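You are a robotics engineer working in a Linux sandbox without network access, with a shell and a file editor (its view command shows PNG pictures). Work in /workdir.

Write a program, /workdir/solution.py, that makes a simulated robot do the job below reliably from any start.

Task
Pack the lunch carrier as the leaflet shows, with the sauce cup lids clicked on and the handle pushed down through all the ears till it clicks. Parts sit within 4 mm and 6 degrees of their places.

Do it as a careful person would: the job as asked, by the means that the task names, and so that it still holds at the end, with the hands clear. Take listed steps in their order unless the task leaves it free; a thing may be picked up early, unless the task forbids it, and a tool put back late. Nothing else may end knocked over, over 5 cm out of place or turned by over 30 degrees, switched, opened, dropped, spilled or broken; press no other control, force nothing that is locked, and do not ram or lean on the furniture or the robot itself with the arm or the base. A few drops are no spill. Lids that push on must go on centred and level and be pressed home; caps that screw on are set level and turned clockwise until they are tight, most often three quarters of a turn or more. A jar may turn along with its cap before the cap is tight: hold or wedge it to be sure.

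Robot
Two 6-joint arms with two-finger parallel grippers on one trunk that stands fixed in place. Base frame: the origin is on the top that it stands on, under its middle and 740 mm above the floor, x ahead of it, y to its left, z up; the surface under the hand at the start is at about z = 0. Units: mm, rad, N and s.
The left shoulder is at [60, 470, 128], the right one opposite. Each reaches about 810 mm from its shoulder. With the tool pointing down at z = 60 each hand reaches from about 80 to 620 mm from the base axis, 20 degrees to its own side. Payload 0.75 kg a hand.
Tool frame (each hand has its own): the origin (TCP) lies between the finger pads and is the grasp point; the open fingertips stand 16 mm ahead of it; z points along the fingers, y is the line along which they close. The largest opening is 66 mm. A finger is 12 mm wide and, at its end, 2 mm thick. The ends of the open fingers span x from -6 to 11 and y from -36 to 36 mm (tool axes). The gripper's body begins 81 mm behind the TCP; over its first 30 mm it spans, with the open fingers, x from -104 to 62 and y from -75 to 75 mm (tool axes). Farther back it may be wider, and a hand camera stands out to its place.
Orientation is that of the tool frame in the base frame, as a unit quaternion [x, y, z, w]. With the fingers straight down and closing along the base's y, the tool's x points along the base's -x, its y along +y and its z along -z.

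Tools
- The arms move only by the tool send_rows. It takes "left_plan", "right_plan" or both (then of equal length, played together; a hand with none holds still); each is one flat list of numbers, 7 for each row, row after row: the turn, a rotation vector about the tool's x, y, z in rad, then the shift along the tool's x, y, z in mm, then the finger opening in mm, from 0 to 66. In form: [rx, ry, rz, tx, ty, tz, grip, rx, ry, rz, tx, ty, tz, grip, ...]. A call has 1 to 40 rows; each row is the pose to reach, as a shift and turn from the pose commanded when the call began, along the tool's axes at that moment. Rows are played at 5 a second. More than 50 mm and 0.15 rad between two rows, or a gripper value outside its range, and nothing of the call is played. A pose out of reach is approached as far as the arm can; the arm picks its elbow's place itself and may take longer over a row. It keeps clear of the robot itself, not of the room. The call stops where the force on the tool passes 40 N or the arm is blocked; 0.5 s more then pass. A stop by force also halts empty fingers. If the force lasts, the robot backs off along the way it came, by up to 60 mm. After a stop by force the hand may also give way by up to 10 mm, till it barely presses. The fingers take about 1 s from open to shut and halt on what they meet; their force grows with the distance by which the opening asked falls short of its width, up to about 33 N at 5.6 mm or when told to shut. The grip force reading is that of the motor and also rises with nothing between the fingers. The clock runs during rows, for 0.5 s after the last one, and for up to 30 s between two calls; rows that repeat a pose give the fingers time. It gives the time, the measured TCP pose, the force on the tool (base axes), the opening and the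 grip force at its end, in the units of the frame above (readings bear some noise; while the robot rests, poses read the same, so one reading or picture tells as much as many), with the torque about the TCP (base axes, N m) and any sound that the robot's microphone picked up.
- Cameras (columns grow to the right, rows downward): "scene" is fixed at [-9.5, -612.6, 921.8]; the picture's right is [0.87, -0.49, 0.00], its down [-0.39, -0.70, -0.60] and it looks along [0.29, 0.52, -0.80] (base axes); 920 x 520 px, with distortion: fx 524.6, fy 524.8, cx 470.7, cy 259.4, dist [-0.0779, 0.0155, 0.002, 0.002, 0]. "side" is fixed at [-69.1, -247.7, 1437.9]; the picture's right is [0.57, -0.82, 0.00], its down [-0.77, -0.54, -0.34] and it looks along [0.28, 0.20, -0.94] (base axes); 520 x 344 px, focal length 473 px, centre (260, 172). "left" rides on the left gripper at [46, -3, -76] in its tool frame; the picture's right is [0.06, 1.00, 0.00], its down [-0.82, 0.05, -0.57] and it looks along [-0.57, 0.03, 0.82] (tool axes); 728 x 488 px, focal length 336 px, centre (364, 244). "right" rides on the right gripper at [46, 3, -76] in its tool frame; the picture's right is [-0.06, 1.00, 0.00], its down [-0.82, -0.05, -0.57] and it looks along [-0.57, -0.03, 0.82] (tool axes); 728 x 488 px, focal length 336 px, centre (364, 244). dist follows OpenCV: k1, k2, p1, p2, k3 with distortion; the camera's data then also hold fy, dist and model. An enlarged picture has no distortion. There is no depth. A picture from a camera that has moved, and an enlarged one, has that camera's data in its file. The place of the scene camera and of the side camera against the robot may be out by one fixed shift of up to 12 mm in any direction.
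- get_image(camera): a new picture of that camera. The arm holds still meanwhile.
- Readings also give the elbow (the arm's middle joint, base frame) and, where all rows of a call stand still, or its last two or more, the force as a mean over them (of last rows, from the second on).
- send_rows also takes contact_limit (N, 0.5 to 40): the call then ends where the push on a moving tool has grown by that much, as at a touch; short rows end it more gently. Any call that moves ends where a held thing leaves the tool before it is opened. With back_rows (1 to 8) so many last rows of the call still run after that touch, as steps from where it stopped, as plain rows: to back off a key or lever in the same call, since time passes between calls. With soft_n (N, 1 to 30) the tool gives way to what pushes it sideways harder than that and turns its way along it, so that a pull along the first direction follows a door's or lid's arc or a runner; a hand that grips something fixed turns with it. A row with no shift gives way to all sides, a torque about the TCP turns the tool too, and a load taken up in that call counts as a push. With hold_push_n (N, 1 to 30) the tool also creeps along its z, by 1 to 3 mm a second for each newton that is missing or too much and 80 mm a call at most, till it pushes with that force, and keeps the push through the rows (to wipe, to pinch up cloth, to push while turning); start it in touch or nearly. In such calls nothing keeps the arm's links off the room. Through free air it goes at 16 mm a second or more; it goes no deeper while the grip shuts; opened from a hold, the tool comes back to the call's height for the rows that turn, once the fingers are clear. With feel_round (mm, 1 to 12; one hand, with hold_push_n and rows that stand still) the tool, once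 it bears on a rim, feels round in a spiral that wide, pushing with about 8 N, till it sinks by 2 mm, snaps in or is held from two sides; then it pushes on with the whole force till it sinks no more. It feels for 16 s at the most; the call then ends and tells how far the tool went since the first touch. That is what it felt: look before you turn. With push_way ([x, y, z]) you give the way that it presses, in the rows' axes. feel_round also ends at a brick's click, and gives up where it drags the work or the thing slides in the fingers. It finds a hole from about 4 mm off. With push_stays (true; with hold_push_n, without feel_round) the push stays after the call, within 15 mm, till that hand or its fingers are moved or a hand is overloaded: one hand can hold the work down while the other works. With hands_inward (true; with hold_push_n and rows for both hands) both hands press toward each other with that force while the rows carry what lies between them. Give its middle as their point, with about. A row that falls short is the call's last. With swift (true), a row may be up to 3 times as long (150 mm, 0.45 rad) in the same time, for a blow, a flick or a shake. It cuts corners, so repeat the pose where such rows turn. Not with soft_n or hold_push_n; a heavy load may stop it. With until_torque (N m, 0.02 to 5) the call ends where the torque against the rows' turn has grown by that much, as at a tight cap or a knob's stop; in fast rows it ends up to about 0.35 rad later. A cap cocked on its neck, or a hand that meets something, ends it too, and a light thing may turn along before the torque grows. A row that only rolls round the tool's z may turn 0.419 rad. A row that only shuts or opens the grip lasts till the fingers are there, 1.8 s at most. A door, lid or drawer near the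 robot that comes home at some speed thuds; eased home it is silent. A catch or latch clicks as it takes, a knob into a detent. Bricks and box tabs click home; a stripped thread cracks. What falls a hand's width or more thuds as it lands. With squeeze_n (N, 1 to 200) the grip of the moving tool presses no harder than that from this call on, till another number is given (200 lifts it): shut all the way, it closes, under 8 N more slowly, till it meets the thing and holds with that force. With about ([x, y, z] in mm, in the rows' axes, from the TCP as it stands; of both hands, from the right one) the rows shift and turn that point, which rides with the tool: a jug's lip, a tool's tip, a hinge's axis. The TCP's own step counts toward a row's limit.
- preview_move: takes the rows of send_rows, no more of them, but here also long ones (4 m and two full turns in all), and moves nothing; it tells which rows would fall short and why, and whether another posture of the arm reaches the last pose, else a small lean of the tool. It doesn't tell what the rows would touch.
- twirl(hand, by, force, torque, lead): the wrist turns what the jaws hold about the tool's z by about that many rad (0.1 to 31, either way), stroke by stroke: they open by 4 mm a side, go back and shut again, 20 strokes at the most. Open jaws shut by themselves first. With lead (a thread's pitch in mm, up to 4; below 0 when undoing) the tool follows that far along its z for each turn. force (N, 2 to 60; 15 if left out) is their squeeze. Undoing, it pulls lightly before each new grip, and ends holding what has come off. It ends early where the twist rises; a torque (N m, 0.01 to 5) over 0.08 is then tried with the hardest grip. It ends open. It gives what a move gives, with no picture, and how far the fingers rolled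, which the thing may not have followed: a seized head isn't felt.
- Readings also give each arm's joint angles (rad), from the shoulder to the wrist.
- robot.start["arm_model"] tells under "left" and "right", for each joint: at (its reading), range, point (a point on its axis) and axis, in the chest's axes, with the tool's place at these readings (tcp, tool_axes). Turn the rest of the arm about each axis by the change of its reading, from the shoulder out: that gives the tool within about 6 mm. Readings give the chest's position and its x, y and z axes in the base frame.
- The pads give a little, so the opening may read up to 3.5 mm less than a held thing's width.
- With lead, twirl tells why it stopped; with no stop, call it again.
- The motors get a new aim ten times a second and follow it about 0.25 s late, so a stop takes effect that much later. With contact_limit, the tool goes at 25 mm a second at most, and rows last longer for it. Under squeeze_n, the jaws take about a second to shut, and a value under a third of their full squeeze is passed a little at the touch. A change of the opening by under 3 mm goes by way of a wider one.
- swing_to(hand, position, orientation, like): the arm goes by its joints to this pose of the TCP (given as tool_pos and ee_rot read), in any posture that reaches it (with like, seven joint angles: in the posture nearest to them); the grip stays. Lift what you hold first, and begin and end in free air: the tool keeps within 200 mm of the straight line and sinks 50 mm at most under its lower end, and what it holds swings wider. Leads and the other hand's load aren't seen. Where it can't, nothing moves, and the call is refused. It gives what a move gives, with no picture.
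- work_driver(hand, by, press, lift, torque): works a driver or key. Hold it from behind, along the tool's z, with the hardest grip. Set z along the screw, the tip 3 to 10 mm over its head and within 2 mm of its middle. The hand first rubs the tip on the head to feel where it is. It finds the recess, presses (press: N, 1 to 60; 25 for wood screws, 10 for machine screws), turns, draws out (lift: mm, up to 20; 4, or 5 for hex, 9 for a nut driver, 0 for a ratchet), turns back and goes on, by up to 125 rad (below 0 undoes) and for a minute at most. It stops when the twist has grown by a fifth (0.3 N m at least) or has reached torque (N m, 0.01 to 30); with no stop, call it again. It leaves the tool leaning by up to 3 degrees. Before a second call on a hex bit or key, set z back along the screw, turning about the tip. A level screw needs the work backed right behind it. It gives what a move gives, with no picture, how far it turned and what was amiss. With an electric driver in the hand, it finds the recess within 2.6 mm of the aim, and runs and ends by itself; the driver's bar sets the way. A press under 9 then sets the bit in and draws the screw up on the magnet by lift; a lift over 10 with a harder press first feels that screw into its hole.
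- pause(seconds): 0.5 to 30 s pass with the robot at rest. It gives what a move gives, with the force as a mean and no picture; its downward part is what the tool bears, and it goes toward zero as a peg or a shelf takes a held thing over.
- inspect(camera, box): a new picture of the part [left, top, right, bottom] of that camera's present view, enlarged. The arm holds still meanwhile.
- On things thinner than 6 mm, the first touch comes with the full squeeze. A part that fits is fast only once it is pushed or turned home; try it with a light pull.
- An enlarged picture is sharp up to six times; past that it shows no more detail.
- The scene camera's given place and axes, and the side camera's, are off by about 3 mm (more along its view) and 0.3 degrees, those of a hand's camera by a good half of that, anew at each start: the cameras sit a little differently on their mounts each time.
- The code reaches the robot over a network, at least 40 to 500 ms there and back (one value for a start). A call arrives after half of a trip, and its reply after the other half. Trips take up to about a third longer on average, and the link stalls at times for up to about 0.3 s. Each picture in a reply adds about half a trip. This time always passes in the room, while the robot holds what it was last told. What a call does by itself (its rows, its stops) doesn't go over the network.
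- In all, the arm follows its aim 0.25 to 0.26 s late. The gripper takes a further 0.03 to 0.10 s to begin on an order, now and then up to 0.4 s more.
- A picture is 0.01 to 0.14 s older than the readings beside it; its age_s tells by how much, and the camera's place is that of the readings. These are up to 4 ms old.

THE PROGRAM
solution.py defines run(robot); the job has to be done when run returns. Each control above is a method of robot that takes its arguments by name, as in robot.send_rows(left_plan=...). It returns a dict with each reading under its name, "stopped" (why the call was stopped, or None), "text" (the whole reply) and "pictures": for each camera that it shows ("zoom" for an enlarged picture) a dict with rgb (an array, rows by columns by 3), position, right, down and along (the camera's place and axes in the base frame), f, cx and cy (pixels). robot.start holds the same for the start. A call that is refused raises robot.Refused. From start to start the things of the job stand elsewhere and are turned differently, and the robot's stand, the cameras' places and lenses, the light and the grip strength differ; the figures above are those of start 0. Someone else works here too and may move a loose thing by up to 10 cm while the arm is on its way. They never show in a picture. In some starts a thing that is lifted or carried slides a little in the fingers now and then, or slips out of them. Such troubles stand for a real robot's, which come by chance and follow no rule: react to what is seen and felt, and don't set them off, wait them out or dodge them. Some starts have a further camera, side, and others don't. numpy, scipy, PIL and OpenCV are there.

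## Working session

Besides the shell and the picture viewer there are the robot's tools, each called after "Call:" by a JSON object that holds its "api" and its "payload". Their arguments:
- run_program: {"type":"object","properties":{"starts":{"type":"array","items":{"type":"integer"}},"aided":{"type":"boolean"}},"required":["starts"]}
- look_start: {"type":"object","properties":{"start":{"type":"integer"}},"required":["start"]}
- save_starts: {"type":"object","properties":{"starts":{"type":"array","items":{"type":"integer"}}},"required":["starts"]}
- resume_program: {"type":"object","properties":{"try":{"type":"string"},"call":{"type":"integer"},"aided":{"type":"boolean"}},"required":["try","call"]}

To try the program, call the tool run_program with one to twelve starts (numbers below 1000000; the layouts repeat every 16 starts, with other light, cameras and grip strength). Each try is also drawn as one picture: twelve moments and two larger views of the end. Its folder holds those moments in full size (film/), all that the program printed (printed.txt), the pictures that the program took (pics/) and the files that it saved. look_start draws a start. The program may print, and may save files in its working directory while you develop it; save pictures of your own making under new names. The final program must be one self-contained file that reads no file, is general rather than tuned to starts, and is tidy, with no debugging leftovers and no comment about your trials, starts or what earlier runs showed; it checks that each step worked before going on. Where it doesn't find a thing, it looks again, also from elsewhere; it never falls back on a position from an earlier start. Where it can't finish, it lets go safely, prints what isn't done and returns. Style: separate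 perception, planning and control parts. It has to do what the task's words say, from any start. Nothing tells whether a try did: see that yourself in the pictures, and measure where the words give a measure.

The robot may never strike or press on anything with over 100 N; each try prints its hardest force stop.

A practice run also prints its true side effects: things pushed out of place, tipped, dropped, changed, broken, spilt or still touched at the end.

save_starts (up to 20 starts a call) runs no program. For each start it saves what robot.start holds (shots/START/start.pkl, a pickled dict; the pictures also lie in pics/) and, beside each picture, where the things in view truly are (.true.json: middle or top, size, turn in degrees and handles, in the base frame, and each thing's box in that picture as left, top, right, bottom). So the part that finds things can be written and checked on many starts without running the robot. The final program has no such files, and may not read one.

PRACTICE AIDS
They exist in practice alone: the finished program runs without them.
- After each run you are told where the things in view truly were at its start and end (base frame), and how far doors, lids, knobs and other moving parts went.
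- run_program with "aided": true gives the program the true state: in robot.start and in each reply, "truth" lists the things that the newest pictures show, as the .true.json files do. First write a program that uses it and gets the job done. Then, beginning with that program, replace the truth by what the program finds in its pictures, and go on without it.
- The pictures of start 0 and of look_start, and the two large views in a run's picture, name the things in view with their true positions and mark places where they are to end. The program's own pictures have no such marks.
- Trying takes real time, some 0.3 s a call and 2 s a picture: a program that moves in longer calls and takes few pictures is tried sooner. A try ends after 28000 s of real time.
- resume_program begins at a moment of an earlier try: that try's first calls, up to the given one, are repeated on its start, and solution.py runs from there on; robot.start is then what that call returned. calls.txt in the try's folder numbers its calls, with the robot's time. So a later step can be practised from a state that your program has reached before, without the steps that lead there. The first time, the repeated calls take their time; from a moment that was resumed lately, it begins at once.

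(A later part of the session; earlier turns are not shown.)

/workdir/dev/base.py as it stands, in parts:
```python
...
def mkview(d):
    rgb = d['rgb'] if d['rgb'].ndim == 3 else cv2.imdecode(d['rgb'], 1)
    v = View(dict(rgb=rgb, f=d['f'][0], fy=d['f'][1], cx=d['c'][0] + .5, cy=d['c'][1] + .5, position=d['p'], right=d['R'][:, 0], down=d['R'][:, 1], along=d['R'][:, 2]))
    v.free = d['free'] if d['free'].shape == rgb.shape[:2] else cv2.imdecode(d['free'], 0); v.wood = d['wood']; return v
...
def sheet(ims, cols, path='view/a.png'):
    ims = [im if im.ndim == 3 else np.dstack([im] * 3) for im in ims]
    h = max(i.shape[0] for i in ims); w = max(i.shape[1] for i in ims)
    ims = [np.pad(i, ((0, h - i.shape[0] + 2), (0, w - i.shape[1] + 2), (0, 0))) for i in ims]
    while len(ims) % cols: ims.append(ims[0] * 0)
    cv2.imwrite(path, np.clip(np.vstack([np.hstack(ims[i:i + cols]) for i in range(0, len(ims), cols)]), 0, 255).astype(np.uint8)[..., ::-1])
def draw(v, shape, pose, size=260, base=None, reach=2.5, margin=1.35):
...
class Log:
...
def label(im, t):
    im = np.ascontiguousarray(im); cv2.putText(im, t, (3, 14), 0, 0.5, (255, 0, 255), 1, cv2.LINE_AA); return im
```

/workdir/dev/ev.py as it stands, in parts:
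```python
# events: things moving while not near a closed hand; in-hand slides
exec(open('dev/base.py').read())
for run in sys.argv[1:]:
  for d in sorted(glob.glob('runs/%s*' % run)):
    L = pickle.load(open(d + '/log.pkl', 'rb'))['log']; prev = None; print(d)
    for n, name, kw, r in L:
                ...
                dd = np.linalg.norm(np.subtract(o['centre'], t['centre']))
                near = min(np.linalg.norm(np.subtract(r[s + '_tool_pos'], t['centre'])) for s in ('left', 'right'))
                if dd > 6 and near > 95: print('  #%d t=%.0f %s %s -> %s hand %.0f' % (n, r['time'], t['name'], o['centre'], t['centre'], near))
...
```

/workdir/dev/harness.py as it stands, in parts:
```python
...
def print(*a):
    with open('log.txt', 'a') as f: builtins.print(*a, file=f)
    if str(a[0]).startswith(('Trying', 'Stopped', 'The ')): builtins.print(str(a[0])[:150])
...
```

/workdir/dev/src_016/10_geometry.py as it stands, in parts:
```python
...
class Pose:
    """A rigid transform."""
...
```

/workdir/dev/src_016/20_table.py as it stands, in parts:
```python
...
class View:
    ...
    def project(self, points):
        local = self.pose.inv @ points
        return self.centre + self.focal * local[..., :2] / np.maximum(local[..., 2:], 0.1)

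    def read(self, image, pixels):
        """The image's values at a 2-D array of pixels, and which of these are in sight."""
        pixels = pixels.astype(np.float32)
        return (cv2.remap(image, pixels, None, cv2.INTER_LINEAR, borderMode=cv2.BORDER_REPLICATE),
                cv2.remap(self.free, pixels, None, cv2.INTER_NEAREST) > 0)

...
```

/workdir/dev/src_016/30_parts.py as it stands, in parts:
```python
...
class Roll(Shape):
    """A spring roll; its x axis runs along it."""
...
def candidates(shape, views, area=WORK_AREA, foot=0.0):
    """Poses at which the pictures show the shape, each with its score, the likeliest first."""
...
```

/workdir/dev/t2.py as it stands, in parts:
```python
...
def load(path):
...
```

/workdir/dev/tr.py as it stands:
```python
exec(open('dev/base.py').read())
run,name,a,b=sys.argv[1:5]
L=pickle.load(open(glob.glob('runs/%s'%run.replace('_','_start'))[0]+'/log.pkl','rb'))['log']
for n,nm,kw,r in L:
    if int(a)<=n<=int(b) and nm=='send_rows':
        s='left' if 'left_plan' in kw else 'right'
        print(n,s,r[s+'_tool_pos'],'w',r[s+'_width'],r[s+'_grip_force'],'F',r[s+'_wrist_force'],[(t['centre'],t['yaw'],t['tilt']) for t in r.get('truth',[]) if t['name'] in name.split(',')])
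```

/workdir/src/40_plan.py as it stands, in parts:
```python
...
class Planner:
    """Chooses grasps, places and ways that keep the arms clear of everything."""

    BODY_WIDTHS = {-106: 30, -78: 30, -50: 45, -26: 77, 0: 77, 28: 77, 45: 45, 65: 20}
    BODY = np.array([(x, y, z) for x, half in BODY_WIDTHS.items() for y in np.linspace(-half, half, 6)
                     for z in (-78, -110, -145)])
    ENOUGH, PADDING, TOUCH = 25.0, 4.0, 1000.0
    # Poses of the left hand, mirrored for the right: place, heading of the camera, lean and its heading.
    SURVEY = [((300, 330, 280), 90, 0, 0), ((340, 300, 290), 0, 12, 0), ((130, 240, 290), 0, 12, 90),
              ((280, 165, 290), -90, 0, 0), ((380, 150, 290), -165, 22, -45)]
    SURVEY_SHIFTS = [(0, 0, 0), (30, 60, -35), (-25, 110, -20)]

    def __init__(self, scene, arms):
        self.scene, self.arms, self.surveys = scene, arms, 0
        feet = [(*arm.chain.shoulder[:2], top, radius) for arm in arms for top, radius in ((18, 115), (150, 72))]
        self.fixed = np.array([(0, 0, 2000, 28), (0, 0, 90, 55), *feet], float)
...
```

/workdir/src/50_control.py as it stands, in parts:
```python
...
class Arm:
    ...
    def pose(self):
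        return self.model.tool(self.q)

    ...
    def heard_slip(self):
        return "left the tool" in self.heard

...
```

```bash
cd /workdir; cat > dev/slips.py <<'E'
exec(open('dev/base.py').read())
for run in sys.argv[1:]:
  for d in sorted(glob.glob('runs/%s*' % run)):
    try: L = pickle.load(open(d + '/log.pkl', 'rb'))['log']
    except Exception: continue
    for i,(n, name, kw, r) in enumerate(L):
        if 'left the tool' in r['text'] and r.get('truth'):
            s='left' if 'left hand' in r['text'] else 'right'
            j=i-1
            while 'time' not in L[j][3]: j-=1
            b=L[j][3]; t=min(b['truth'],key=lambda t:np.linalg.norm(np.subtract(t['centre'],b[s+'_tool_pos'])))
            k=min(i+30,len(L)-1)
            c=[u for m in range(i+2,k) for u in (L[m][3].get('truth') or []) if u['name']==t['name']]
            u=min(c,key=lambda u:np.linalg.norm(np.subtract(u['centre'],r[s+'_tool_pos'])[:2]))
            print(d[5:],n,t['name'],r['stopped'][11:17],'of',len(kw[s+'_plan'])//7,'dz %.0f'%(r[s+'_tool_pos'][2]-b[s+'_tool_pos'][2]),'w',b[s+'_width'],r[s+'_width'],'moved',np.subtract(u['centre'],t['centre']),'tilt',t['tilt'],u['tilt'],[l for l in r['text'].split('\n') if 'heard' in l])
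E
python3 dev/slips.py 012 015 016 019 020; python3 dev/ev.py 020 | grep -v stopped | cut -c1-130
```

```text
runs/020_start17
  #40 t=64 teal tin [278.0, 42.0, 26.0] -> [346.0, 45.0, 26.0] hand 96
  #348 t=575 spring roll [119.0, -77.0, 70.0] -> [119.0, -79.0, 13.0] hand 138
runs/020_start18
runs/020_start19
  #153 t=274 sauce cup [327.0, 292.0, 71.0] -> [383.0, 283.0, 22.0] hand 134
runs/020_start22
runs/020_start23
runs/020_start24
runs/020_start25
runs/020_start26
runs/020_start27
runs/020_start28
runs/020_start29
runs/020_start30Traceback (most recent call last):
  File "/workdir/dev/slips.py", line 14, in <module>
    u=min(c,key=lambda u:np.linalg.norm(np.subtract(u['centre'],r[s+'_tool_pos'])[:2]))
ValueError: min() iterable argument is empty
```

```bash
cd /workdir && sed -i 's/^            u=min(c,/            if not c: continue\n            u=min(c,/' dev/slips.py; python3 dev/slips.py 012 015 016 019 020; python3 dev/tr.py 020_23 "spring roll" 330 365 | cut -c1-170 | head -30; grep STEP runs/020_start23/log.txt | sed -n 8,13p
```

```text
015_start10 262 spring roll row 5  of 15 dz 6 w 26.1 13.4 moved [1. 1. 0.] tilt 0 0 []
015_start10 278 spring roll row 5  of 15 dz 10 w 28.2 17.4 moved [ 0. -2.  0.] tilt 0 0 []
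015_start13 243 spring roll row 6  of 16 dz 10 w 29.6 15.9 moved [1. 0. 0.] tilt 1 1 []
015_start5 123 sauce cup row 10 of 10 dz 43 w 43.5 24.7 moved [-2.  1.  0.] tilt 0 0 []
015_start7 278 spring roll row 6  of 15 dz 11 w 29.2 16.8 moved [0. 0. 0.] tilt 0 0 []
015_start9 281 spring roll row 7  of 15 dz 8 w 25.2 12.6 moved [0. 3. 0.] tilt 43 42 []
016_start16 227 spring roll row 11 of 11 dz 51 w 29.8 11.2 moved [ 42. -10.   0.] tilt 0 180 []
019_start16 279 spring roll row 13 of 16 dz 34 w 29.2 9.2 moved [-43.  28. -23.] tilt 173 180 []
020_start17 196 cream tin row 11 of 11 dz 57 w 1.3 0.0 moved [1. 0. 0.] tilt 0 0 []
020_start17 303 spring roll row 5  of 18 dz 12 w 29.9 16.9 moved [ 4. -3.  0.] tilt 1 0 []
020_start17 348 spring roll row 12 of 36 dz 65 w 29.6 5.2 moved [  0.  -2. -57.] tilt 0 0 []
020_start19 76 sauce cup row 11 of 11 dz 54 w 43.5 27.1 moved [ 8. 40.  0.] tilt 0 0 []
020_start19 153 sauce cup row 14 of 27 dz 9 w 43.5 25.1 moved [ 56.  -9. -49.] tilt 0 87 []
020_start24 281 yellow tin row 11 of 11 dz 57 w 1.8 0.0 moved [3. 1. 0.] tilt 0 0 []
020_start27 312 tin lid row 1  of 40 dz 1 w 0.0 0.0 moved [0. 0. 0.] tilt 0 0 []
020_start28 107 sauce cup row 11 of 11 dz 56 w 43.5 27.2 moved [ 1. -4.  0.] tilt 0 0 []
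020_start28 272 spring roll row 11 of 11 dz 56 w 29.8 12.5 moved [-28.   4.   2.] tilt 0 90 []
332 right [92.8, -319.3, 85.9] w 65.9 0.1 F [-0.7, 1.0, 3.4] [([75.0, -333.0, 13.0], -4.0, 0), ([201.0, 1.0, 66.0], 162.0, 0)]
335 right [86.3, -323.9, 66.7] w 35.8 0.1 F [2.2, 0.6, 3.4] [([75.0, -333.0, 13.0], -4.0, 0), ([201.0, 1.0, 66.0], 162.0, 0)]
336 right [86.8, -324.4, 66.8] w 35.8 0.0 F [0.1, 2.1, 3.0] [([75.0, -333.0, 13.0], -4.0, 0), ([201.0, 1.0, 66.0], 162.0, 0)]
337 right [87.2, -324.0, 67.4] w 35.8 0.0 F [-0.4, 0.4, 4.6] [([75.0, -333.0, 13.0], -4.0, 0), ([201.0, 1.0, 66.0], 162.0, 0)]
338 right [88.9, -324.7, 66.8] w 35.8 0.0 F [0.6, 1.3, 4.1] [([75.0, -333.0, 13.0], -4.0, 0), ([201.0, 1.0, 66.0], 162.0, 0)]
339 right [86.2, -324.3, 66.6] w 35.8 0.0 F [2.5, 1.0, 3.2] [([75.0, -333.0, 13.0], -4.0, 0), ([201.0, 1.0, 66.0], 162.0, 0)]
340 right [87.4, -324.6, 67.2] w 35.8 0.0 F [-0.1, 1.5, 3.8] [([75.0, -333.0, 13.0], -4.0, 0), ([201.0, 1.0, 66.0], 162.0, 0)]
341 right [81.6, -328.8, 51.8] w 35.8 0.1 F [1.9, 0.3, 4.1] [([75.0, -333.0, 13.0], -4.0, 0), ([201.0, 1.0, 66.0], 162.0, 0)]
342 right [81.5, -328.7, 51.0] w 41.9 0.0 F [1.1, 1.8, 1.2] [([75.0, -333.0, 13.0], -4.0, 0), ([201.0, 1.0, 66.0], 162.0, 0)]
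343 right [94.8, -313.1, 115.9] w 41.9 0.1 F [-0.9, 0.2, -4.8] [([75.0, -333.0, 13.0], -4.0, 0), ([201.0, 1.0, 66.0], 162.0, 0)]
344 right [65.2, -294.3, 166.6] w 65.9 0.0 F [0.8, -0.2, -4.7] [([75.0, -333.0, 13.0], -4.0, 0), ([201.0, 1.0, 66.0], 162.0, 0)]
347 right [64.9, -314.6, 86.2] w 65.9 0.1 F [1.6, -0.2, 3.0] [([75.0, -333.0, 13.0], -4.0, 0), ([201.0, 1.0, 66.0], 162.0, 0)]
350 right [67.0, -319.3, 71.2] w 35.8 0.1 F [0.2, 0.2, 3.6] [([75.0, -333.0, 13.0], -4.0, 0), ([201.0, 1.0, 66.0], 162.0, 0)]
351 right [68.1, -318.8, 70.8] w 35.8 0.2 F [-0.2, 1.4, 3.8] [([75.0, -333.0, 13.0], -4.0, 0), ([201.0, 1.0, 66.0], 162.0, 0)]
352 right [68.8, -319.6, 70.6] w 35.8 0.0 F [0.8, 3.5, 1.7] [([75.0, -333.0, 13.0], -4.0, 0), ([201.0, 1.0, 66.0], 162.0, 0)]
353 right [68.9, -318.9, 71.6] w 35.8 0.0 F [1.1, 0.7, 3.8] [([75.0, -333.0, 13.0], -4.0, 0), ([201.0, 1.0, 66.0], 162.0, 0)]
354 right [69.1, -318.6, 71.5] w 35.8 0.1 F [1.8, 1.8, 3.3] [([75.0, -333.0, 13.0], -4.0, 0), ([201.0, 1.0, 66.0], 162.0, 0)]
355 right [69.3, -318.4, 70.9] w 35.8 0.0 F [0.9, 2.2, 3.1] [([75.0, -333.0, 13.0], -4.0, 0), ([201.0, 1.0, 66.0], 162.0, 0)]
356 right [74.2, -324.1, 55.7] w 35.8 0.0 F [-0.5, 1.3, 3.4] [([75.0, -333.0, 13.0], -4.0, 0), ([201.0, 1.0, 66.0], 162.0, 0)]
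357 right [74.4, -324.4, 55.3] w 41.9 0.0 F [-1.3, -0.1, 3.2] [([75.0, -333.0, 13.0], -4.0, 0), ([201.0, 1.0, 66.0], 162.0, 0)]
358 right [62.6, -303.7, 122.8] w 41.9 0.1 F [1.6, 0.3, -4.4] [([75.0, -333.0, 13.0], -4.0, 0), ([201.0, 1.0, 66.0], 162.0, 0)]
359 right [67.0, -293.6, 171.7] w 65.9 0.1 F [-0.7, -2.3, -3.5] [([75.0, -333.0, 13.0], -4.0, 0), ([201.0, 1.0, 66.0], 162.0, 0)]
362 right [82.2, -315.6, 90.7] w 65.9 0.1 F [-2.5, -0.2, 3.4] [([75.0, -333.0, 13.0], -4.0, 0), ([201.0, 1.0, 66.0], 162.0, 0)]
365 right [80.2, -322.0, 72.7] w 35.8 0.1 F [-1.0, 1.2, 3.6] [([75.0, -333.0, 13.0], -4.0, 0), ([201.0, 1.0, 66.0], 162.0, 0)]
STEP 7 spring roll after call 209 t=344 cpu 19
STEP 7 spring roll after call 239 t=403 cpu 20
STEP 7 spring roll after call 264 t=437 cpu 21
STEP 8 spring roll after call 290 t=475 cpu 22
STEP recover after call 311 t=512 cpu 23
STEP 8 spring roll after call 313 t=516 cpu 23
```

```bash
cd /workdir && python3 dev/tr.py 020_23 "spring roll" 290 313 | cut -c1-120; grep -A22 "STEP 8 spring roll after call 290" runs/020_start23/log.txt | cut -c1-130; ls runs/020_start23/pics | awk -F_ '$1>290 && $1<320' | tr '\n' ' '; grep -A25 "STEP 10 tin lid" runs/020_start27/log.txt | cut -c1-140 | head -14
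```

```text
291 right [68.2, -266.7, 152.6] w 65.9 0.0 F [2.1, 3.7, 1.4] [([82.0, -263.0, 13.0], -4.0, 0), ([201.0, 1.0, 66.0], 162.
294 right [85.6, -263.4, 67.2] w 65.9 0.1 F [-1.1, 0.0, 3.6] [([75.0, -333.0, 13.0], -4.0, 0), ([201.0, 1.0, 66.0], 162.
297 right [70.8, -262.7, 151.2] w 65.9 0.2 F [1.4, 0.2, -5.1] [([75.0, -333.0, 13.0], -4.0, 0), ([201.0, 1.0, 66.0], 162
300 right [66.0, -302.2, 146.5] w 65.9 0.1 F [2.1, 0.0, 1.4] [([75.0, -333.0, 13.0], -4.0, 0), ([201.0, 1.0, 66.0], 162.
303 right [80.5, -320.2, 65.6] w 65.9 0.0 F [-0.7, 0.5, 2.2] [([75.0, -333.0, 13.0], -4.0, 0), ([201.0, 1.0, 66.0], 162.
306 right [80.6, -320.8, 61.9] w 35.8 0.1 F [-1.6, 1.1, 3.7] [([75.0, -333.0, 13.0], -4.0, 0), ([201.0, 1.0, 66.0], 162.
307 right [80.8, -322.1, 60.3] w 35.8 0.1 F [-1.2, 1.0, 4.0] [([75.0, -333.0, 13.0], -4.0, 0), ([201.0, 1.0, 66.0], 162.
308 right [80.7, -323.1, 59.0] w 35.8 0.1 F [-1.7, 1.1, 3.1] [([75.0, -333.0, 13.0], -4.0, 0), ([201.0, 1.0, 66.0], 162.
309 right [80.6, -324.2, 56.8] w 35.8 0.0 F [-0.3, 1.3, 3.9] [([75.0, -333.0, 13.0], -4.0, 0), ([201.0, 1.0, 66.0], 162.
310 right [80.0, -325.5, 55.5] w 35.8 0.0 F [2.0, 2.0, 2.6] [([75.0, -333.0, 13.0], -4.0, 0), ([201.0, 1.0, 66.0], 162.0
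311 right [80.1, -331.3, 37.7] w 35.8 0.0 F [-1.3, 1.3, 3.4] [([75.0, -333.0, 13.0], -4.0, 0), ([201.0, 1.0, 66.0], 162.
312 right [80.1, -331.6, 37.3] w 41.9 0.1 F [-1.5, -0.2, 3.9] [([75.0, -333.0, 13.0], -4.0, 0), ([201.0, 1.0, 66.0], 162
313 right [80.6, -316.5, 92.8] w 41.9 0.1 F [0.7, 0.2, -5.9] [([75.0, -333.0, 13.0], -4.0, 0), ([201.0, 1.0, 66.0], 162.
STEP 8 spring roll after call 290 t=475 cpu 22
   fit137 Roll v1 share 0.94 moved [1.8 3.3 0. ] [-0.  -0.  -0.5] -> [  87.3 -264.4    0. ]
   go #294 miss [-0.3  0.5  1.1]
   fit138 Roll v1 share 0.00 moved [0. 0. 0.] [0. 0. 0.] -> [  87.3 -264.4    0. ]
   fit139 Roll v1 share 0.00 moved [0. 0. 0.] [0. 0. 0.] -> [  87.3 -264.4    0. ]
   fit140 Roll v1 share 0.94 moved [1.3 1.7 0. ] [-0. -0. -4.] -> [  80.6 -334.8    0. ]
   fit141 Roll v1 share 0.92 moved [-0.2  0.   0. ] [-0.  -0.  -0.1] -> [  80.5 -334.8    0. ]
   fit142 Roll v1 share 0.97 moved [-0.   0.4  0. ] [-0.  -0.   0.1] -> [  80.4 -334.4    0. ]
   go #303 miss [0.2 0.3 0.6]
   fit143 Roll v1 share 0.91 moved [ 0.5 -0.4  0. ] [-0.  -0.   0.1] -> [  81.  -334.8    0. ]
   fit144 Roll v2 share 0.91 moved [-0.1  0.2  0. ] [-0. -0. -0.] -> [  80.9 -334.6    0. ]
   #306 right hand out of reach, approached as far as the arm can: row 4 (row 4: the arm would meet the robot's body; short by 6.0
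   go #306 miss [ 0.3  4.9 16.4]
   go #307 miss [ 0.3  3.5 14.8]
   go #308 miss [ 0.3  2.5 13.5]
   go #309 miss [ 0.2  1.4 11.2]
   go #310 miss [-0.5  0.1 10. ]
   go #311 miss [-0.  -1.4  9.1]
   TROUBLE ('the fingers do not get round the spring roll',) ['work', 'work', 'advance', 'advance', 'pack', 'take_hold']
Trying again: the fingers do not get round the spring roll
  TRUE teal tin [ 1.   0.3 26. ] yaw 1 tilt 0; cream tin [ 0.  0. 72.] yaw 0 tilt 0; sauce cup [ 1.5 27.8 23. ] yaw -15 tilt 0; sa
  SEEN teal tin [-0.2  0.4 -0. ] yaw -0.1; cream tin [ 0.   0.  46.3] yaw 0.0; sauce cup lid [ -1.1 -27.8  30. ] yaw 89.7; sauce c
STEP recover after call 311 t=512 cpu 23
293_right.json 293_right.png 294_zoom.json 294_zoom.png 301_right.json 301_right.png 302_zoom.json 302_zoom.png 305_right.json 305_right.png 308_right.json 308_right.png 315_right.json 315_right.png 316_zoom.json 316_zoom.png STEP 10 tin lid after call 298 t=569 cpu 23
   fit132 TinLid v1 share 0.51 moved [ 1.8 -3.6  0. ] [ 0. -0. -0.] -> [ 380.8 -471.4    0. ]
   go #305 miss [ 0.4  1.  -0.9]
   fit133 TinLid v1 share 0.68 moved [1.1 0.1 0. ] [-0. -0. -0.] -> [ 381.9 -471.3    0. ]
   fit134 TinLid v2 share 0.61 moved [-0.  0.  0.] [-0. -0. -0.] -> [ 381.8 -471.3    0. ]
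   go #308 miss [ 0.  -0.9 -1. ]
   go #309 miss [-0.4 -0.9  0.3]
   grip #310 right width 22.4 force 32.6
   go #311 miss [ 0.6 -0.3 -0.2] held [ 304.5 -396.2  -84. ] yaw 15.0 tilt [0.  0.4] F [-0.2, -0.6, -5.8] 
   #312 stopped in row 1 (right hand): the held thing left the tool; the commanded pose is now the measured one
   TROUBLE ('stopped in row 1 (right hand): the held thing left the tool; the commanded pose is now the measured one',) ['stack', 'bring', '
Trying again: stopped in row 1 (right hand): the held thing left the tool; the commanded pose is now the measured one
  TRUE teal tin [ 0.3 -1.  26. ] yaw 0 tilt 0; cream tin [ 1.   0.3 72. ] yaw 0 tilt 0; yellow tin [  0.   0. 118.] yaw 0 tilt 0; sauce cup 
  SEEN teal tin [-0.8 -0.1 -0. ] yaw -0.3; yellow tin [ 0.   0.  92.6] yaw 0.0; cream tin [-1.3 -0.  46.3] yaw -0.3; sauce cup lid [-2.7 28.
```

```bash
cd /workdir && grep -h "out of reach" runs/020_*/log.txt runs/01[5-9]*/log.txt | cut -c1-330 | head -4;  grep -c "out of reach" runs/020_*/log.txt runs/016*/log.txt | tr '\n' ' ' | sed 's/runs\///g; s/\/log.txt//g'; python3 - <<'E'
exec(open('dev/base.py').read())
d='runs/020_start23/'
ims=[cv2.imread(d+'pics/%s.png'%f)[...,::-1] for f in ('301_right','308_right')]
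ims.append(cv2.imread(sorted(glob.glob(d+'film/*'))[-2])[...,::-1][32:,100:828]); ims.append(cv2.imread(sorted(glob.glob(d+'film/*'))[0])[...,::-1][32:,100:828])
sheet([255*(i/255.)**0.6 for i in ims],2)
E
```

```text
   #306 right hand out of reach, approached as far as the arm can: row 4 (row 4: the arm would meet the robot's body; short by 6.0 mm and 0.0 rad)
   #320 right hand out of reach, approached as far as the arm can: row 5 (row 5: the arm would meet the robot's body; short by 6.0 mm and 0.0 rad)
   #350 right hand out of reach, approached as far as the arm can: row 10 (row 10: the arm would meet the robot's body; short by 4.0 mm and 0.0 rad)
020_start17:0 020_start18:0 020_start19:0 020_start22:0 020_start23:3 020_start24:0 020_start25:0 020_start26:0 020_start27:0 020_start28:0 020_start29:0 020_start30:0 016_start11:0 016_start12:0 016_start14:0 016_start15:0 016_start16:0 016_start17:0 016_start20:0 016_start21:0 
```

View /workdir/view/a.png

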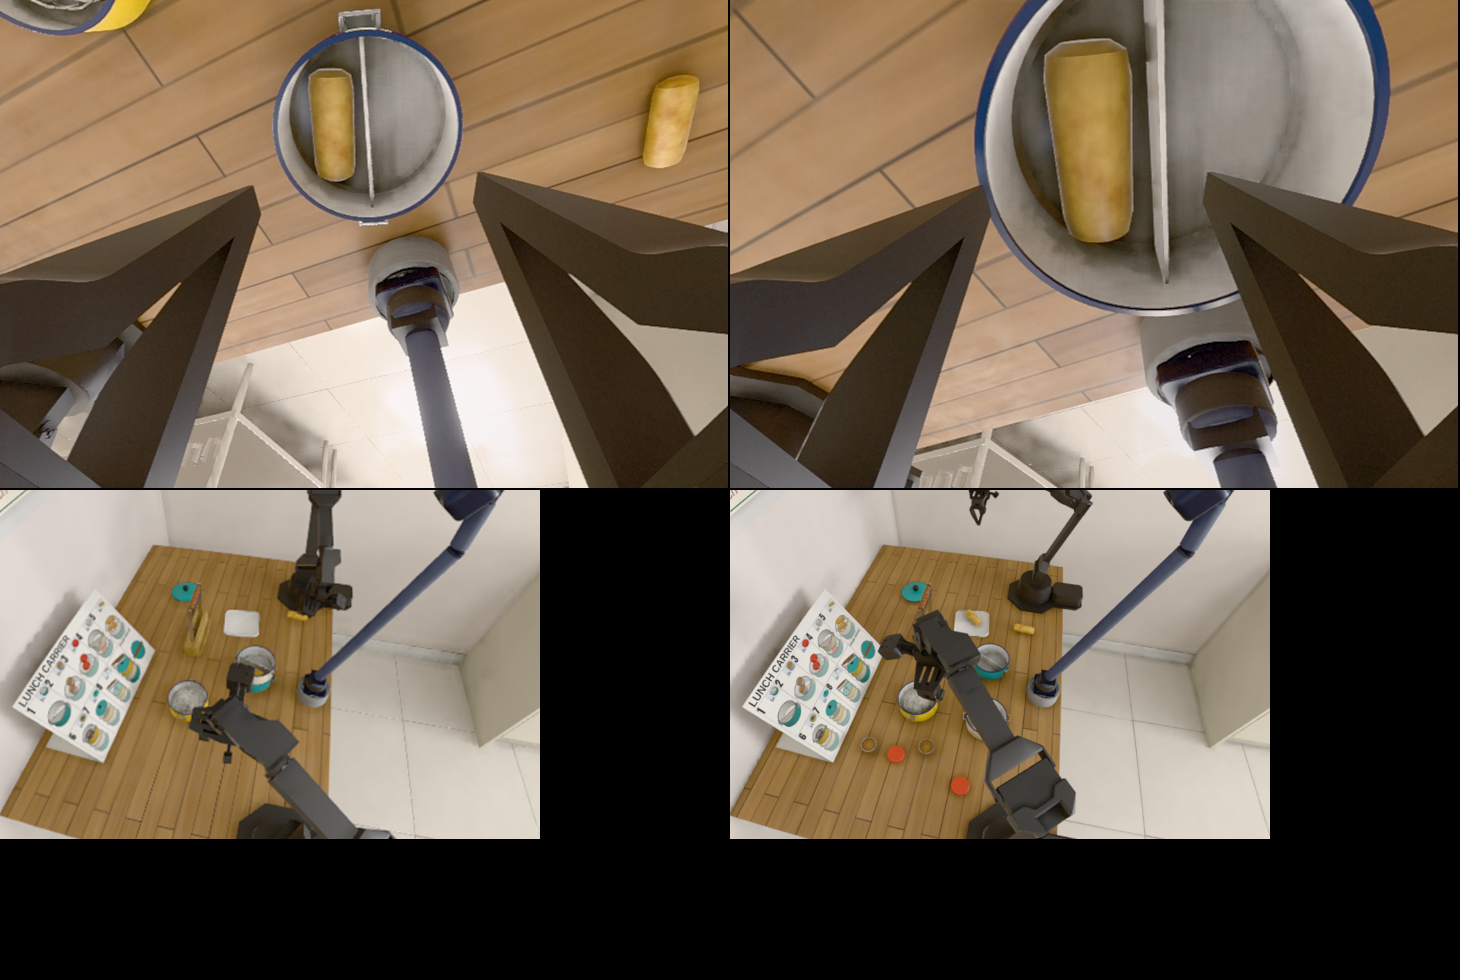

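```bash
cd /workdir && python3 - <<'E'
exec(open('dev/base.py').read())
L=Log('020_23')
for i,(n,name,kw,r) in enumerate(L.log):
    if n in (306,320,350):
        j=i-1
        while 'time' not in L.log[j][3]: j-=1
        print(n,r['time']-L.log[j][3]['time'],r['stopped'],[l for l in r['text'].split('\n') if not l.startswith(('time','left_','right_','chest','truth'))], L.log[j][3]['right_tool_pos'], r['right_tool_pos'], r['right_joint angles'], r['right_ee_rot']); print(np.reshape(kw['right_plan'],(-1,7))[:,3:6].T)
print(L.log[0][3].keys())
E
```

```text
306 1.599999999999966 None ["right hand out of reach, approached as far as the arm can: row 4 (row 4: the arm would meet the robot's body; short by 6.0 mm and 0.0 rad)", "right joints allow a turn about the tool's z of: [1.396, -4.538]"] [80.5, -320.4, 65.4] [80.6, -320.8, 61.9] [1.461, -0.328, 0.0, 2.527, -0.023, 1.204, 1.525] [0.027, 0.991, -0.132, 0.0]
[[ 0.3   0.49  0.62  0.72  0.78  0.83  0.86  0.88]
 [ 0.02  0.06  0.09  0.05  0.14  0.15  0.13  0.11]
 [ 0.7   2.9   6.22 10.15 14.11 17.46 19.69 20.47]]
320 1.8000000000000682 None ["right hand out of reach, approached as far as the arm can: row 5 (row 5: the arm would meet the robot's body; short by 6.0 mm and 0.0 rad)", "right joints allow a turn about the tool's z of: [4.538, -1.396]"] [74.8, -320.7, 71.9] [74.7, -322.8, 69.0] [1.487, -0.337, 0.0, 2.512, -0.012, 1.251, -1.583] [0.989, -0.033, -0.002, 0.142]
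[[ 0.83  1.41  1.85  2.2   2.5   2.74  2.92  3.03  3.07]
 [ 0.63  0.89  0.94  0.9   0.73  0.5   0.36  0.3   0.29]
 [-1.75 -0.97  1.63  5.39  9.66 13.8  17.19 19.4  20.15]]
350 2.7999999999999545 None ["right hand out of reach, approached as far as the arm can: row 10 (row 10: the arm would meet the robot's body; short by 4.0 mm and 0.0 rad)", "right joints allow a turn about the tool's z of: [4.189, -1.745]"] [64.4, -314.5, 85.9] [67.0, -319.3, 71.2] [1.761, -0.29, 0.0, 2.491, -0.185, 1.295, -1.253] [0.981, -0.022, 0.124, 0.148]
[[  2.45   3.58   3.81   3.47   2.77   1.95   1.12   0.44   0.01  -0.13]
 [ -0.1    0.01   0.14   0.3    0.21   0.29   0.17   0.15   0.2    0.22]
 [ -7.8  -10.16  -8.73  -4.82   0.56   6.35  11.83  16.23  19.05  19.98]]
dict_keys(['stopped', 'text', '4.21 times; it has an f, cx and cy of its own', 'truth'])
```

```bash
cd /workdir && cat > dev/at.py <<'E'
# at.py run x y z call0 call1 [radius] [tone]
exec(open('dev/base.py').read())
L=Log(sys.argv[1]); p=[float(a) for a in sys.argv[2:5]]; ims=[]
class Sh: radius=float(sys.argv[7]) if len(sys.argv)>7 else 35; height=0
for i,d in enumerate(L.views):
    if int(sys.argv[5])<=d['n']<=int(sys.argv[6]):
        v=mkview(d); im=draw(v,Sh,Pose(p),200,base=sys.argv[8] if len(sys.argv)>8 else None)
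        if im is not None and v.read(v.free,v.project(np.array([[p]])))[1].all(): ims.append(label(im,'%d #%d'%(i,d['n'])))
sheet(ims[:18],6)
E
python3 dev/at.py 020_28 230 -272 19 273 345 50; cp view/a.png view/b.png; python3 dev/at.py 020_19 383 283 22 154 260
```

```text
(no output)
```

View /workdir/view/a.png

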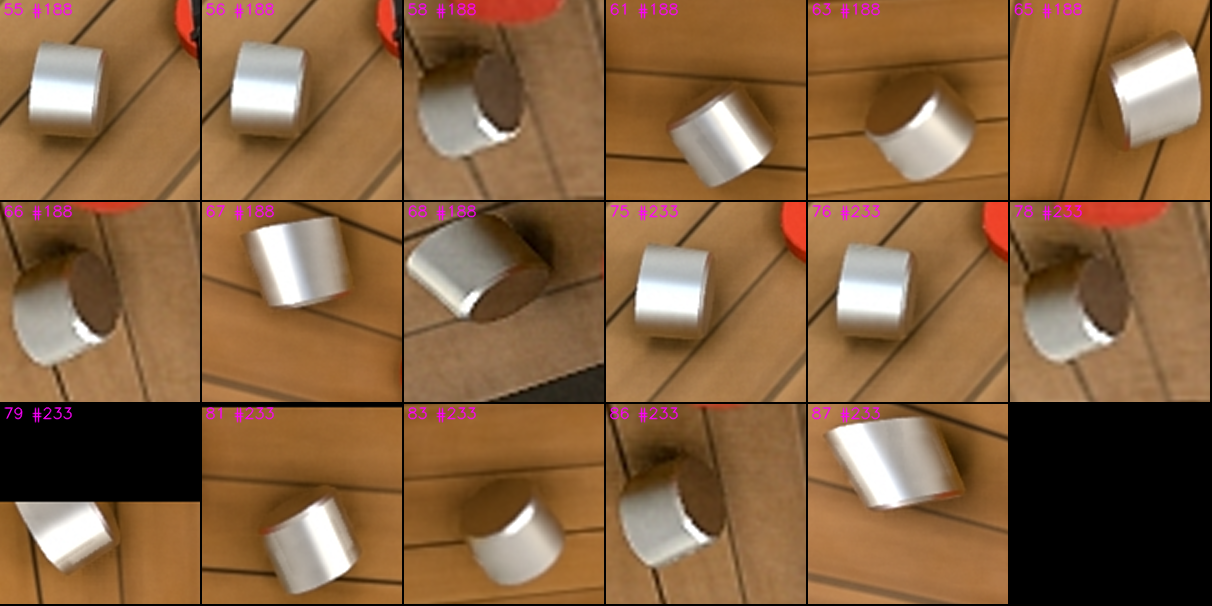

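View /workdir/view/b.png

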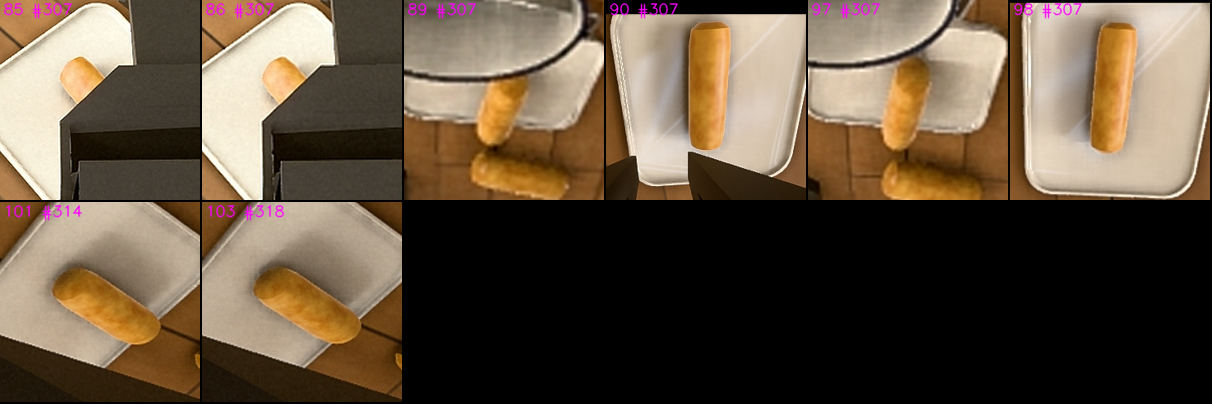

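```bash
cd /workdir && python3 - <<'E'
exec(open('dev/base.py').read())
L=Log('020_28')
for i,f in enumerate(L.fits):
    if 272<f['n']<=360 and 'Roll' in f['shape'][0]: print(i,f['n'],f['shape'][0],len(f['views']),f['pose'][0],f['out'][0],round(f['share'],2))
vs=[mkview(d) for d in L.views if d['n']==307]
print([(round(s,2),p.p) for s,p in candidates(Roll(),vs)])
E
grep -h "TRUE" runs/020_start{17,23,25,26,29,30}/log.txt | grep -o "spring roll [^;]*" | uniq | awk '!s[$0]++' | head -40; python3 dev/rel.py "spring roll" "cream tin" 020 | tail -32
```

```text
116 307 Roll 16 [ 249.13 -408.42    0.  ] [ 249.14 -408.4    -0.  ] 0.53
117 307 Roll 16 [ 230. -274.    0.] [ 230.52 -275.96   -0.01] 0.21
118 307 Roll 16 [ 230.52 -275.96    4.  ] [ 231.34 -276.83    4.  ] 0.25
119 314 PackedRoll 2 [202.85 -18.92  53.3 ] [202.85 -18.92  53.3 ] 0.0
122 318 PackedRoll 2 [203.2 -19.1  53.3] [203.2 -19.1  53.3] 0.0
128 352 Roll 16 [ 249.14 -408.4     0.  ] [ 248.99 -408.58    0.  ] 0.77
129 352 Roll 16 [ 230. -278.    0.] [ 230.86 -275.79    0.  ] 0.2
130 352 Roll 16 [ 230.86 -275.79    4.  ] [ 232.49 -276.09    4.  ] 0.39
131 359 PackedRoll 2 [203.44 -18.67  53.3 ] [203.44 -18.67  53.3 ] 0.0
[(np.float32(0.49), array([ 230., -274.,    0.])), (np.float32(0.46), array([ 252., -408.,    0.]))]
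spring roll [  3.4 -25.3  66. ] yaw -1 tilt 0
spring roll [  3.1 -24.3  66. ] yaw -1 tilt 0
spring roll [ -1.  -24.7  66. ] yaw 1 tilt 0
spring roll [ 0.4 23.4 66. ] yaw 0 tilt 0
spring roll [ -1.5 -24.7  66. ] yaw 0 tilt 0
spring roll [ 0.8 23.4 66. ] yaw -1 tilt 0
spring roll [ -2.4 -25.   66. ] yaw -1 tilt 0
spring roll [ -0.5 -24.3  66. ] yaw -4 tilt 0
spring roll [  0.8 -25.   66. ] yaw 0 tilt 0
spring roll [ 5.1 23.9 66. ] yaw 0 tilt 0
spring roll [ 4.2 23.5 66. ] yaw -1 tilt 0
spring roll [ 0.1 22.8 66. ] yaw -1 tilt 0
spring roll [-0.8 22.5 66. ] yaw -1 tilt 0
spring roll [ -2.3 -22.7  66. ] yaw -2 tilt 0
spring roll [ 1.4 22.3 66. ] yaw -1 tilt 0
spring roll [ -1.  -23.2  66. ] yaw -2 tilt 0
spring roll [ 1. 25. 66.] yaw -10 tilt 0
spring roll [-0.2 23.8 66. ] yaw 0 tilt 0
spring roll [ -0.1 -22.8  66. ] yaw -1 tilt 0
spring roll [ 0.8 24.  66. ] yaw 0 tilt 0
spring roll [ 0.7 21.8 66. ] yaw -2 tilt 0
spring roll [ -1. -25.  66.] yaw -1 tilt 0
spring roll [ 0.5 22.8 66. ] yaw -2 tilt 0
spring roll [ -1.2 -24.   66. ] yaw -1 tilt 0
spring roll [ 1.5 23.  66. ] yaw -2 tilt 0
spring roll [ -0.3 -23.8  66. ] yaw -1 tilt 0
spring roll [ -3.  -25.8  66. ] yaw -2 tilt 0
spring roll [  1.3 -22.5  66. ] yaw -2 tilt 0
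spring roll [ 0.9 22.1 66. ] yaw -1 tilt 0
spring roll [  1.5 -23.5  66. ] yaw -2 tilt 0
spring roll [ 1.2 21.2 66. ] yaw -1 tilt 0
spring roll [  1.7 -22.5  66. ] yaw -1 tilt 0
spring roll [ 0.6 22.1 66. ] yaw 0 tilt 0
spring roll [ 1.9 24.6 66. ] yaw -1 tilt 0
spring roll [  0.9 -26.9  66. ] yaw 0 tilt 0
spring roll [ -0.9 -24.3  66. ] yaw 0 tilt 0
spring roll [ -2.  -25.6  66. ] yaw -2 tilt 0
spring roll [ 1.6 23.4 66. ] yaw -1 tilt 0
spring roll [ -2.3 -24.6  66. ] yaw -2 tilt 0
020_start17 287 [-0.6 26.2  6. ] y-1 t1 -> [-3.4 25.3 -6. ] y-1 t0 -> [-3.4 25.3 -6. ] y-1 t0 dF [ 2.  2. -3.]
020_start17 332 [-0.2 25.3  2. ] y-1 t1 -> [ 1.  24.7 -6. ] y1 t0 -> [ 1.  24.7 -6. ] y1 t0 dF [-0. -5. -2.]
020_start17 409 [ 0.7 22.5  7. ] y0 t0 -> [ 0.4 23.4 -6. ] y0 t0 -> [ 0.4 23.4 -6. ] y0 t0 dF [-1. -6. -4.]
020_start18 225 [ 0.4 24.   6. ] y-1 t0 -> [ 0.4 24.  -6. ] y-1 t0 -> [ 0.4 24.  -6. ] y-1 t0 dF [-1. -6. -1.]
020_start18 256 [ 0.7 23.1  4. ] y0 t0 -> [ 0.7 23.1 -6. ] y0 t0 -> [ 0.7 23.1 -6. ] y0 t0 dF [ 0. -5. -1.]
020_start22 242 [-0.4 23.4  6. ] y-1 t0 -> [-0.4 23.4 -6. ] y-1 t0 -> [-0.8 23.4 -6. ] y0 t0 dF [-3. -8. -4.]
020_start22 270 [-0.3 24.7  4. ] y-1 t0 -> [-0.3 24.7 -6. ] y0 t0 -> [-0.3 24.7 -6. ] y0 t0 dF [ 1.  3. -0.]
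020_start23 234 [ 0.2 25.3  7. ] y-2 t1 -> [ 2.4 25.  -6. ] y-1 t0 -> [ 2.4 25.  -6. ] y-1 t0 dF [ 1. -1. -1.]
020_start23 259 [-0.1 23.1  2. ] y-1 t1 -> [ 0.5 24.3 -6. ] y-4 t0 -> [ 0.5 24.3 -6. ] y-4 t0 dF [2. 3. 1.]
020_start23 285 [-1.4 23.7  1. ] y0 t0 -> [-0.8 25.  -6. ] y0 t0 -> [-0.8 25.  -6. ] y0 t0 dF [-1. -3.  0.]
020_start24 233 [ 1.5 24.5  3. ] y-1 t0 -> [ 0.6 24.2 -6. ] y-1 t0 -> [ 0.6 24.2 -6. ] y-1 t0 dF [-1. -0. -0.]
020_start24 263 [ 0.1 22.8  6. ] y-1 t0 -> [ 0.1 22.8 -6. ] y-1 t0 -> [ 0.1 22.8 -6. ] y-1 t0 dF [-1.  0.  0.]
020_start25 235 [ 1.  23.2  7. ] y-1 t1 -> [ 5.1 23.9 -6. ] y0 t0 -> [ 5.1 23.9 -6. ] y0 t0 dF [-1. -2. -1.]
020_start25 264 [ 1.9 23.6  0. ] y-1 t0 -> [ 4.2 23.5 -6. ] y-1 t0 -> [ 4.2 23.5 -6. ] y-1 t0 dF [-2. -6. -1.]
020_start25 297 [ 0.5 21.9  1. ] y-1 t1 -> [ 0.1 22.8 -6. ] y-1 t0 -> [ 0.1 22.8 -6. ] y-1 t0 dF [2. 2. 3.]
020_start25 330 [ 1.9 23.6  1. ] y-2 t2 -> [ 2.3 22.7 -6. ] y-2 t0 -> [ 2.3 22.7 -6. ] y-2 t0 dF [4. 7. 2.]
020_start26 226 [ 0.3 23.8  6. ] y-1 t2 -> [ 1. 25. -6.] y-10 t0 -> [ 1. 25. -6.] y-10 t0 dF [2. 1. 0.]
020_start26 251 [-0.2 23.8  5. ] y0 t0 -> [-0.2 23.8 -6. ] y0 t0 -> [-0.2 23.8 -6. ] y0 t0 dF [ 0. -0. -1.]
020_start26 277 [ 1.1 23.1  6. ] y0 t0 -> [ 0.1 22.8 -6. ] y-1 t0 -> [ 0.1 22.8 -6. ] y-1 t0 dF [1. 1. 1.]
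020_start27 233 [ 1.6 23.4  6. ] y0 t0 -> [ 0.7 23.1 -6. ] y-1 t0 -> [ 0.7 23.1 -6. ] y-1 t0 dF [ -5. -12.  -4.]
020_start27 260 [ 0.1 25.   6. ] y0 t0 -> [ 0.1 25.  -6. ] y1 t0 -> [ 0.1 25.  -6. ] y1 t0 dF [ 0.  0. -0.]
020_start29 239 [ 1.1 25.3  4. ] y-1 t0 -> [ 4.  26.1 -6. ] y-2 t0 -> [ 3.  25.8 -6. ] y-2 t0 dF [-2. -8. -4.]
020_start29 265 [-0.6 23.8  5. ] y-1 t0 -> [-1.3 22.5 -6. ] y-2 t0 -> [-1.3 22.5 -6. ] y-2 t0 dF [ 0.  0. -0.]
020_start29 292 [ 0.9 22.1  8. ] y-1 t0 -> [ 0.9 22.1 -6. ] y-1 t0 -> [ 0.9 22.1 -6. ] y-1 t0 dF [1. 3. 0.]
020_start30 238 [ 0.9 24.3  6. ] y-1 t0 -> [ 1.9 24.6 -6. ] y-1 t0 -> [ 1.9 24.6 -6. ] y-1 t0 dF [ 2.  2. -2.]
020_start30 265 [-0.9 26.9  4. ] y0 t0 -> [-0.9 26.9 -6. ] y0 t0 -> [-0.9 26.9 -6. ] y0 t0 dF [-0. -1. -4.]
020_start30 294 [ 1.2 23.4  2. ] y0 t0 -> [ 0.9 24.3 -6. ] y0 t0 -> [ 0.9 24.3 -6. ] y0 t0 dF [-2.  0.  0.]
```

```bash
cd /workdir && python3 - <<'E'
exec(open('dev/base.py').read())
L=Log('020_19'); print([t for t in L.views[-1]['truth'] if t['name']=='sauce cup'][-1])
class Sh: radius=28; height=0
ims=[]
def add(L,p,a,b,most,key=None):
    out=[]
    for i,d in enumerate(L.views):
        if a<=d['n']<=b:
            v=mkview(d); im=draw(v,Sh,Pose(p),200)
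            if im is not None and v.read(v.free,v.project(np.array([[p]])))[1].all() and not any(np.linalg.norm(v.pose.p-o)<15 for o,_ in out): out.append((v.pose.p,label(im,'%d %s'%(i,(v.pose.p-p).astype(int)))))
    ims.extend([o[1] for o in out][-most:])
add(L,(383,283,22),154,400,12)
add(L,(327,293,16),0,152,6)
L=Log('012_5'); t=[t for t in L.views[-1]['truth'] if t['name']=='sauce cup']; print([(a['centre'],a['tilt']) for a in t], L.views[-1]['n'])
sheet(ims,6)
E
```

```text
{'name': 'sauce cup', 'centre': [383.0, 283.0, 22.0], 'size': [43.0, 43.0, 31.0], 'yaw': -61.0, 'tilt': 87, 'foot_top_z': [-6.0, 50.0]}
[([353.0, 382.0, 16.0], 0), ([332.0, 238.0, 16.0], 0)] 69
```

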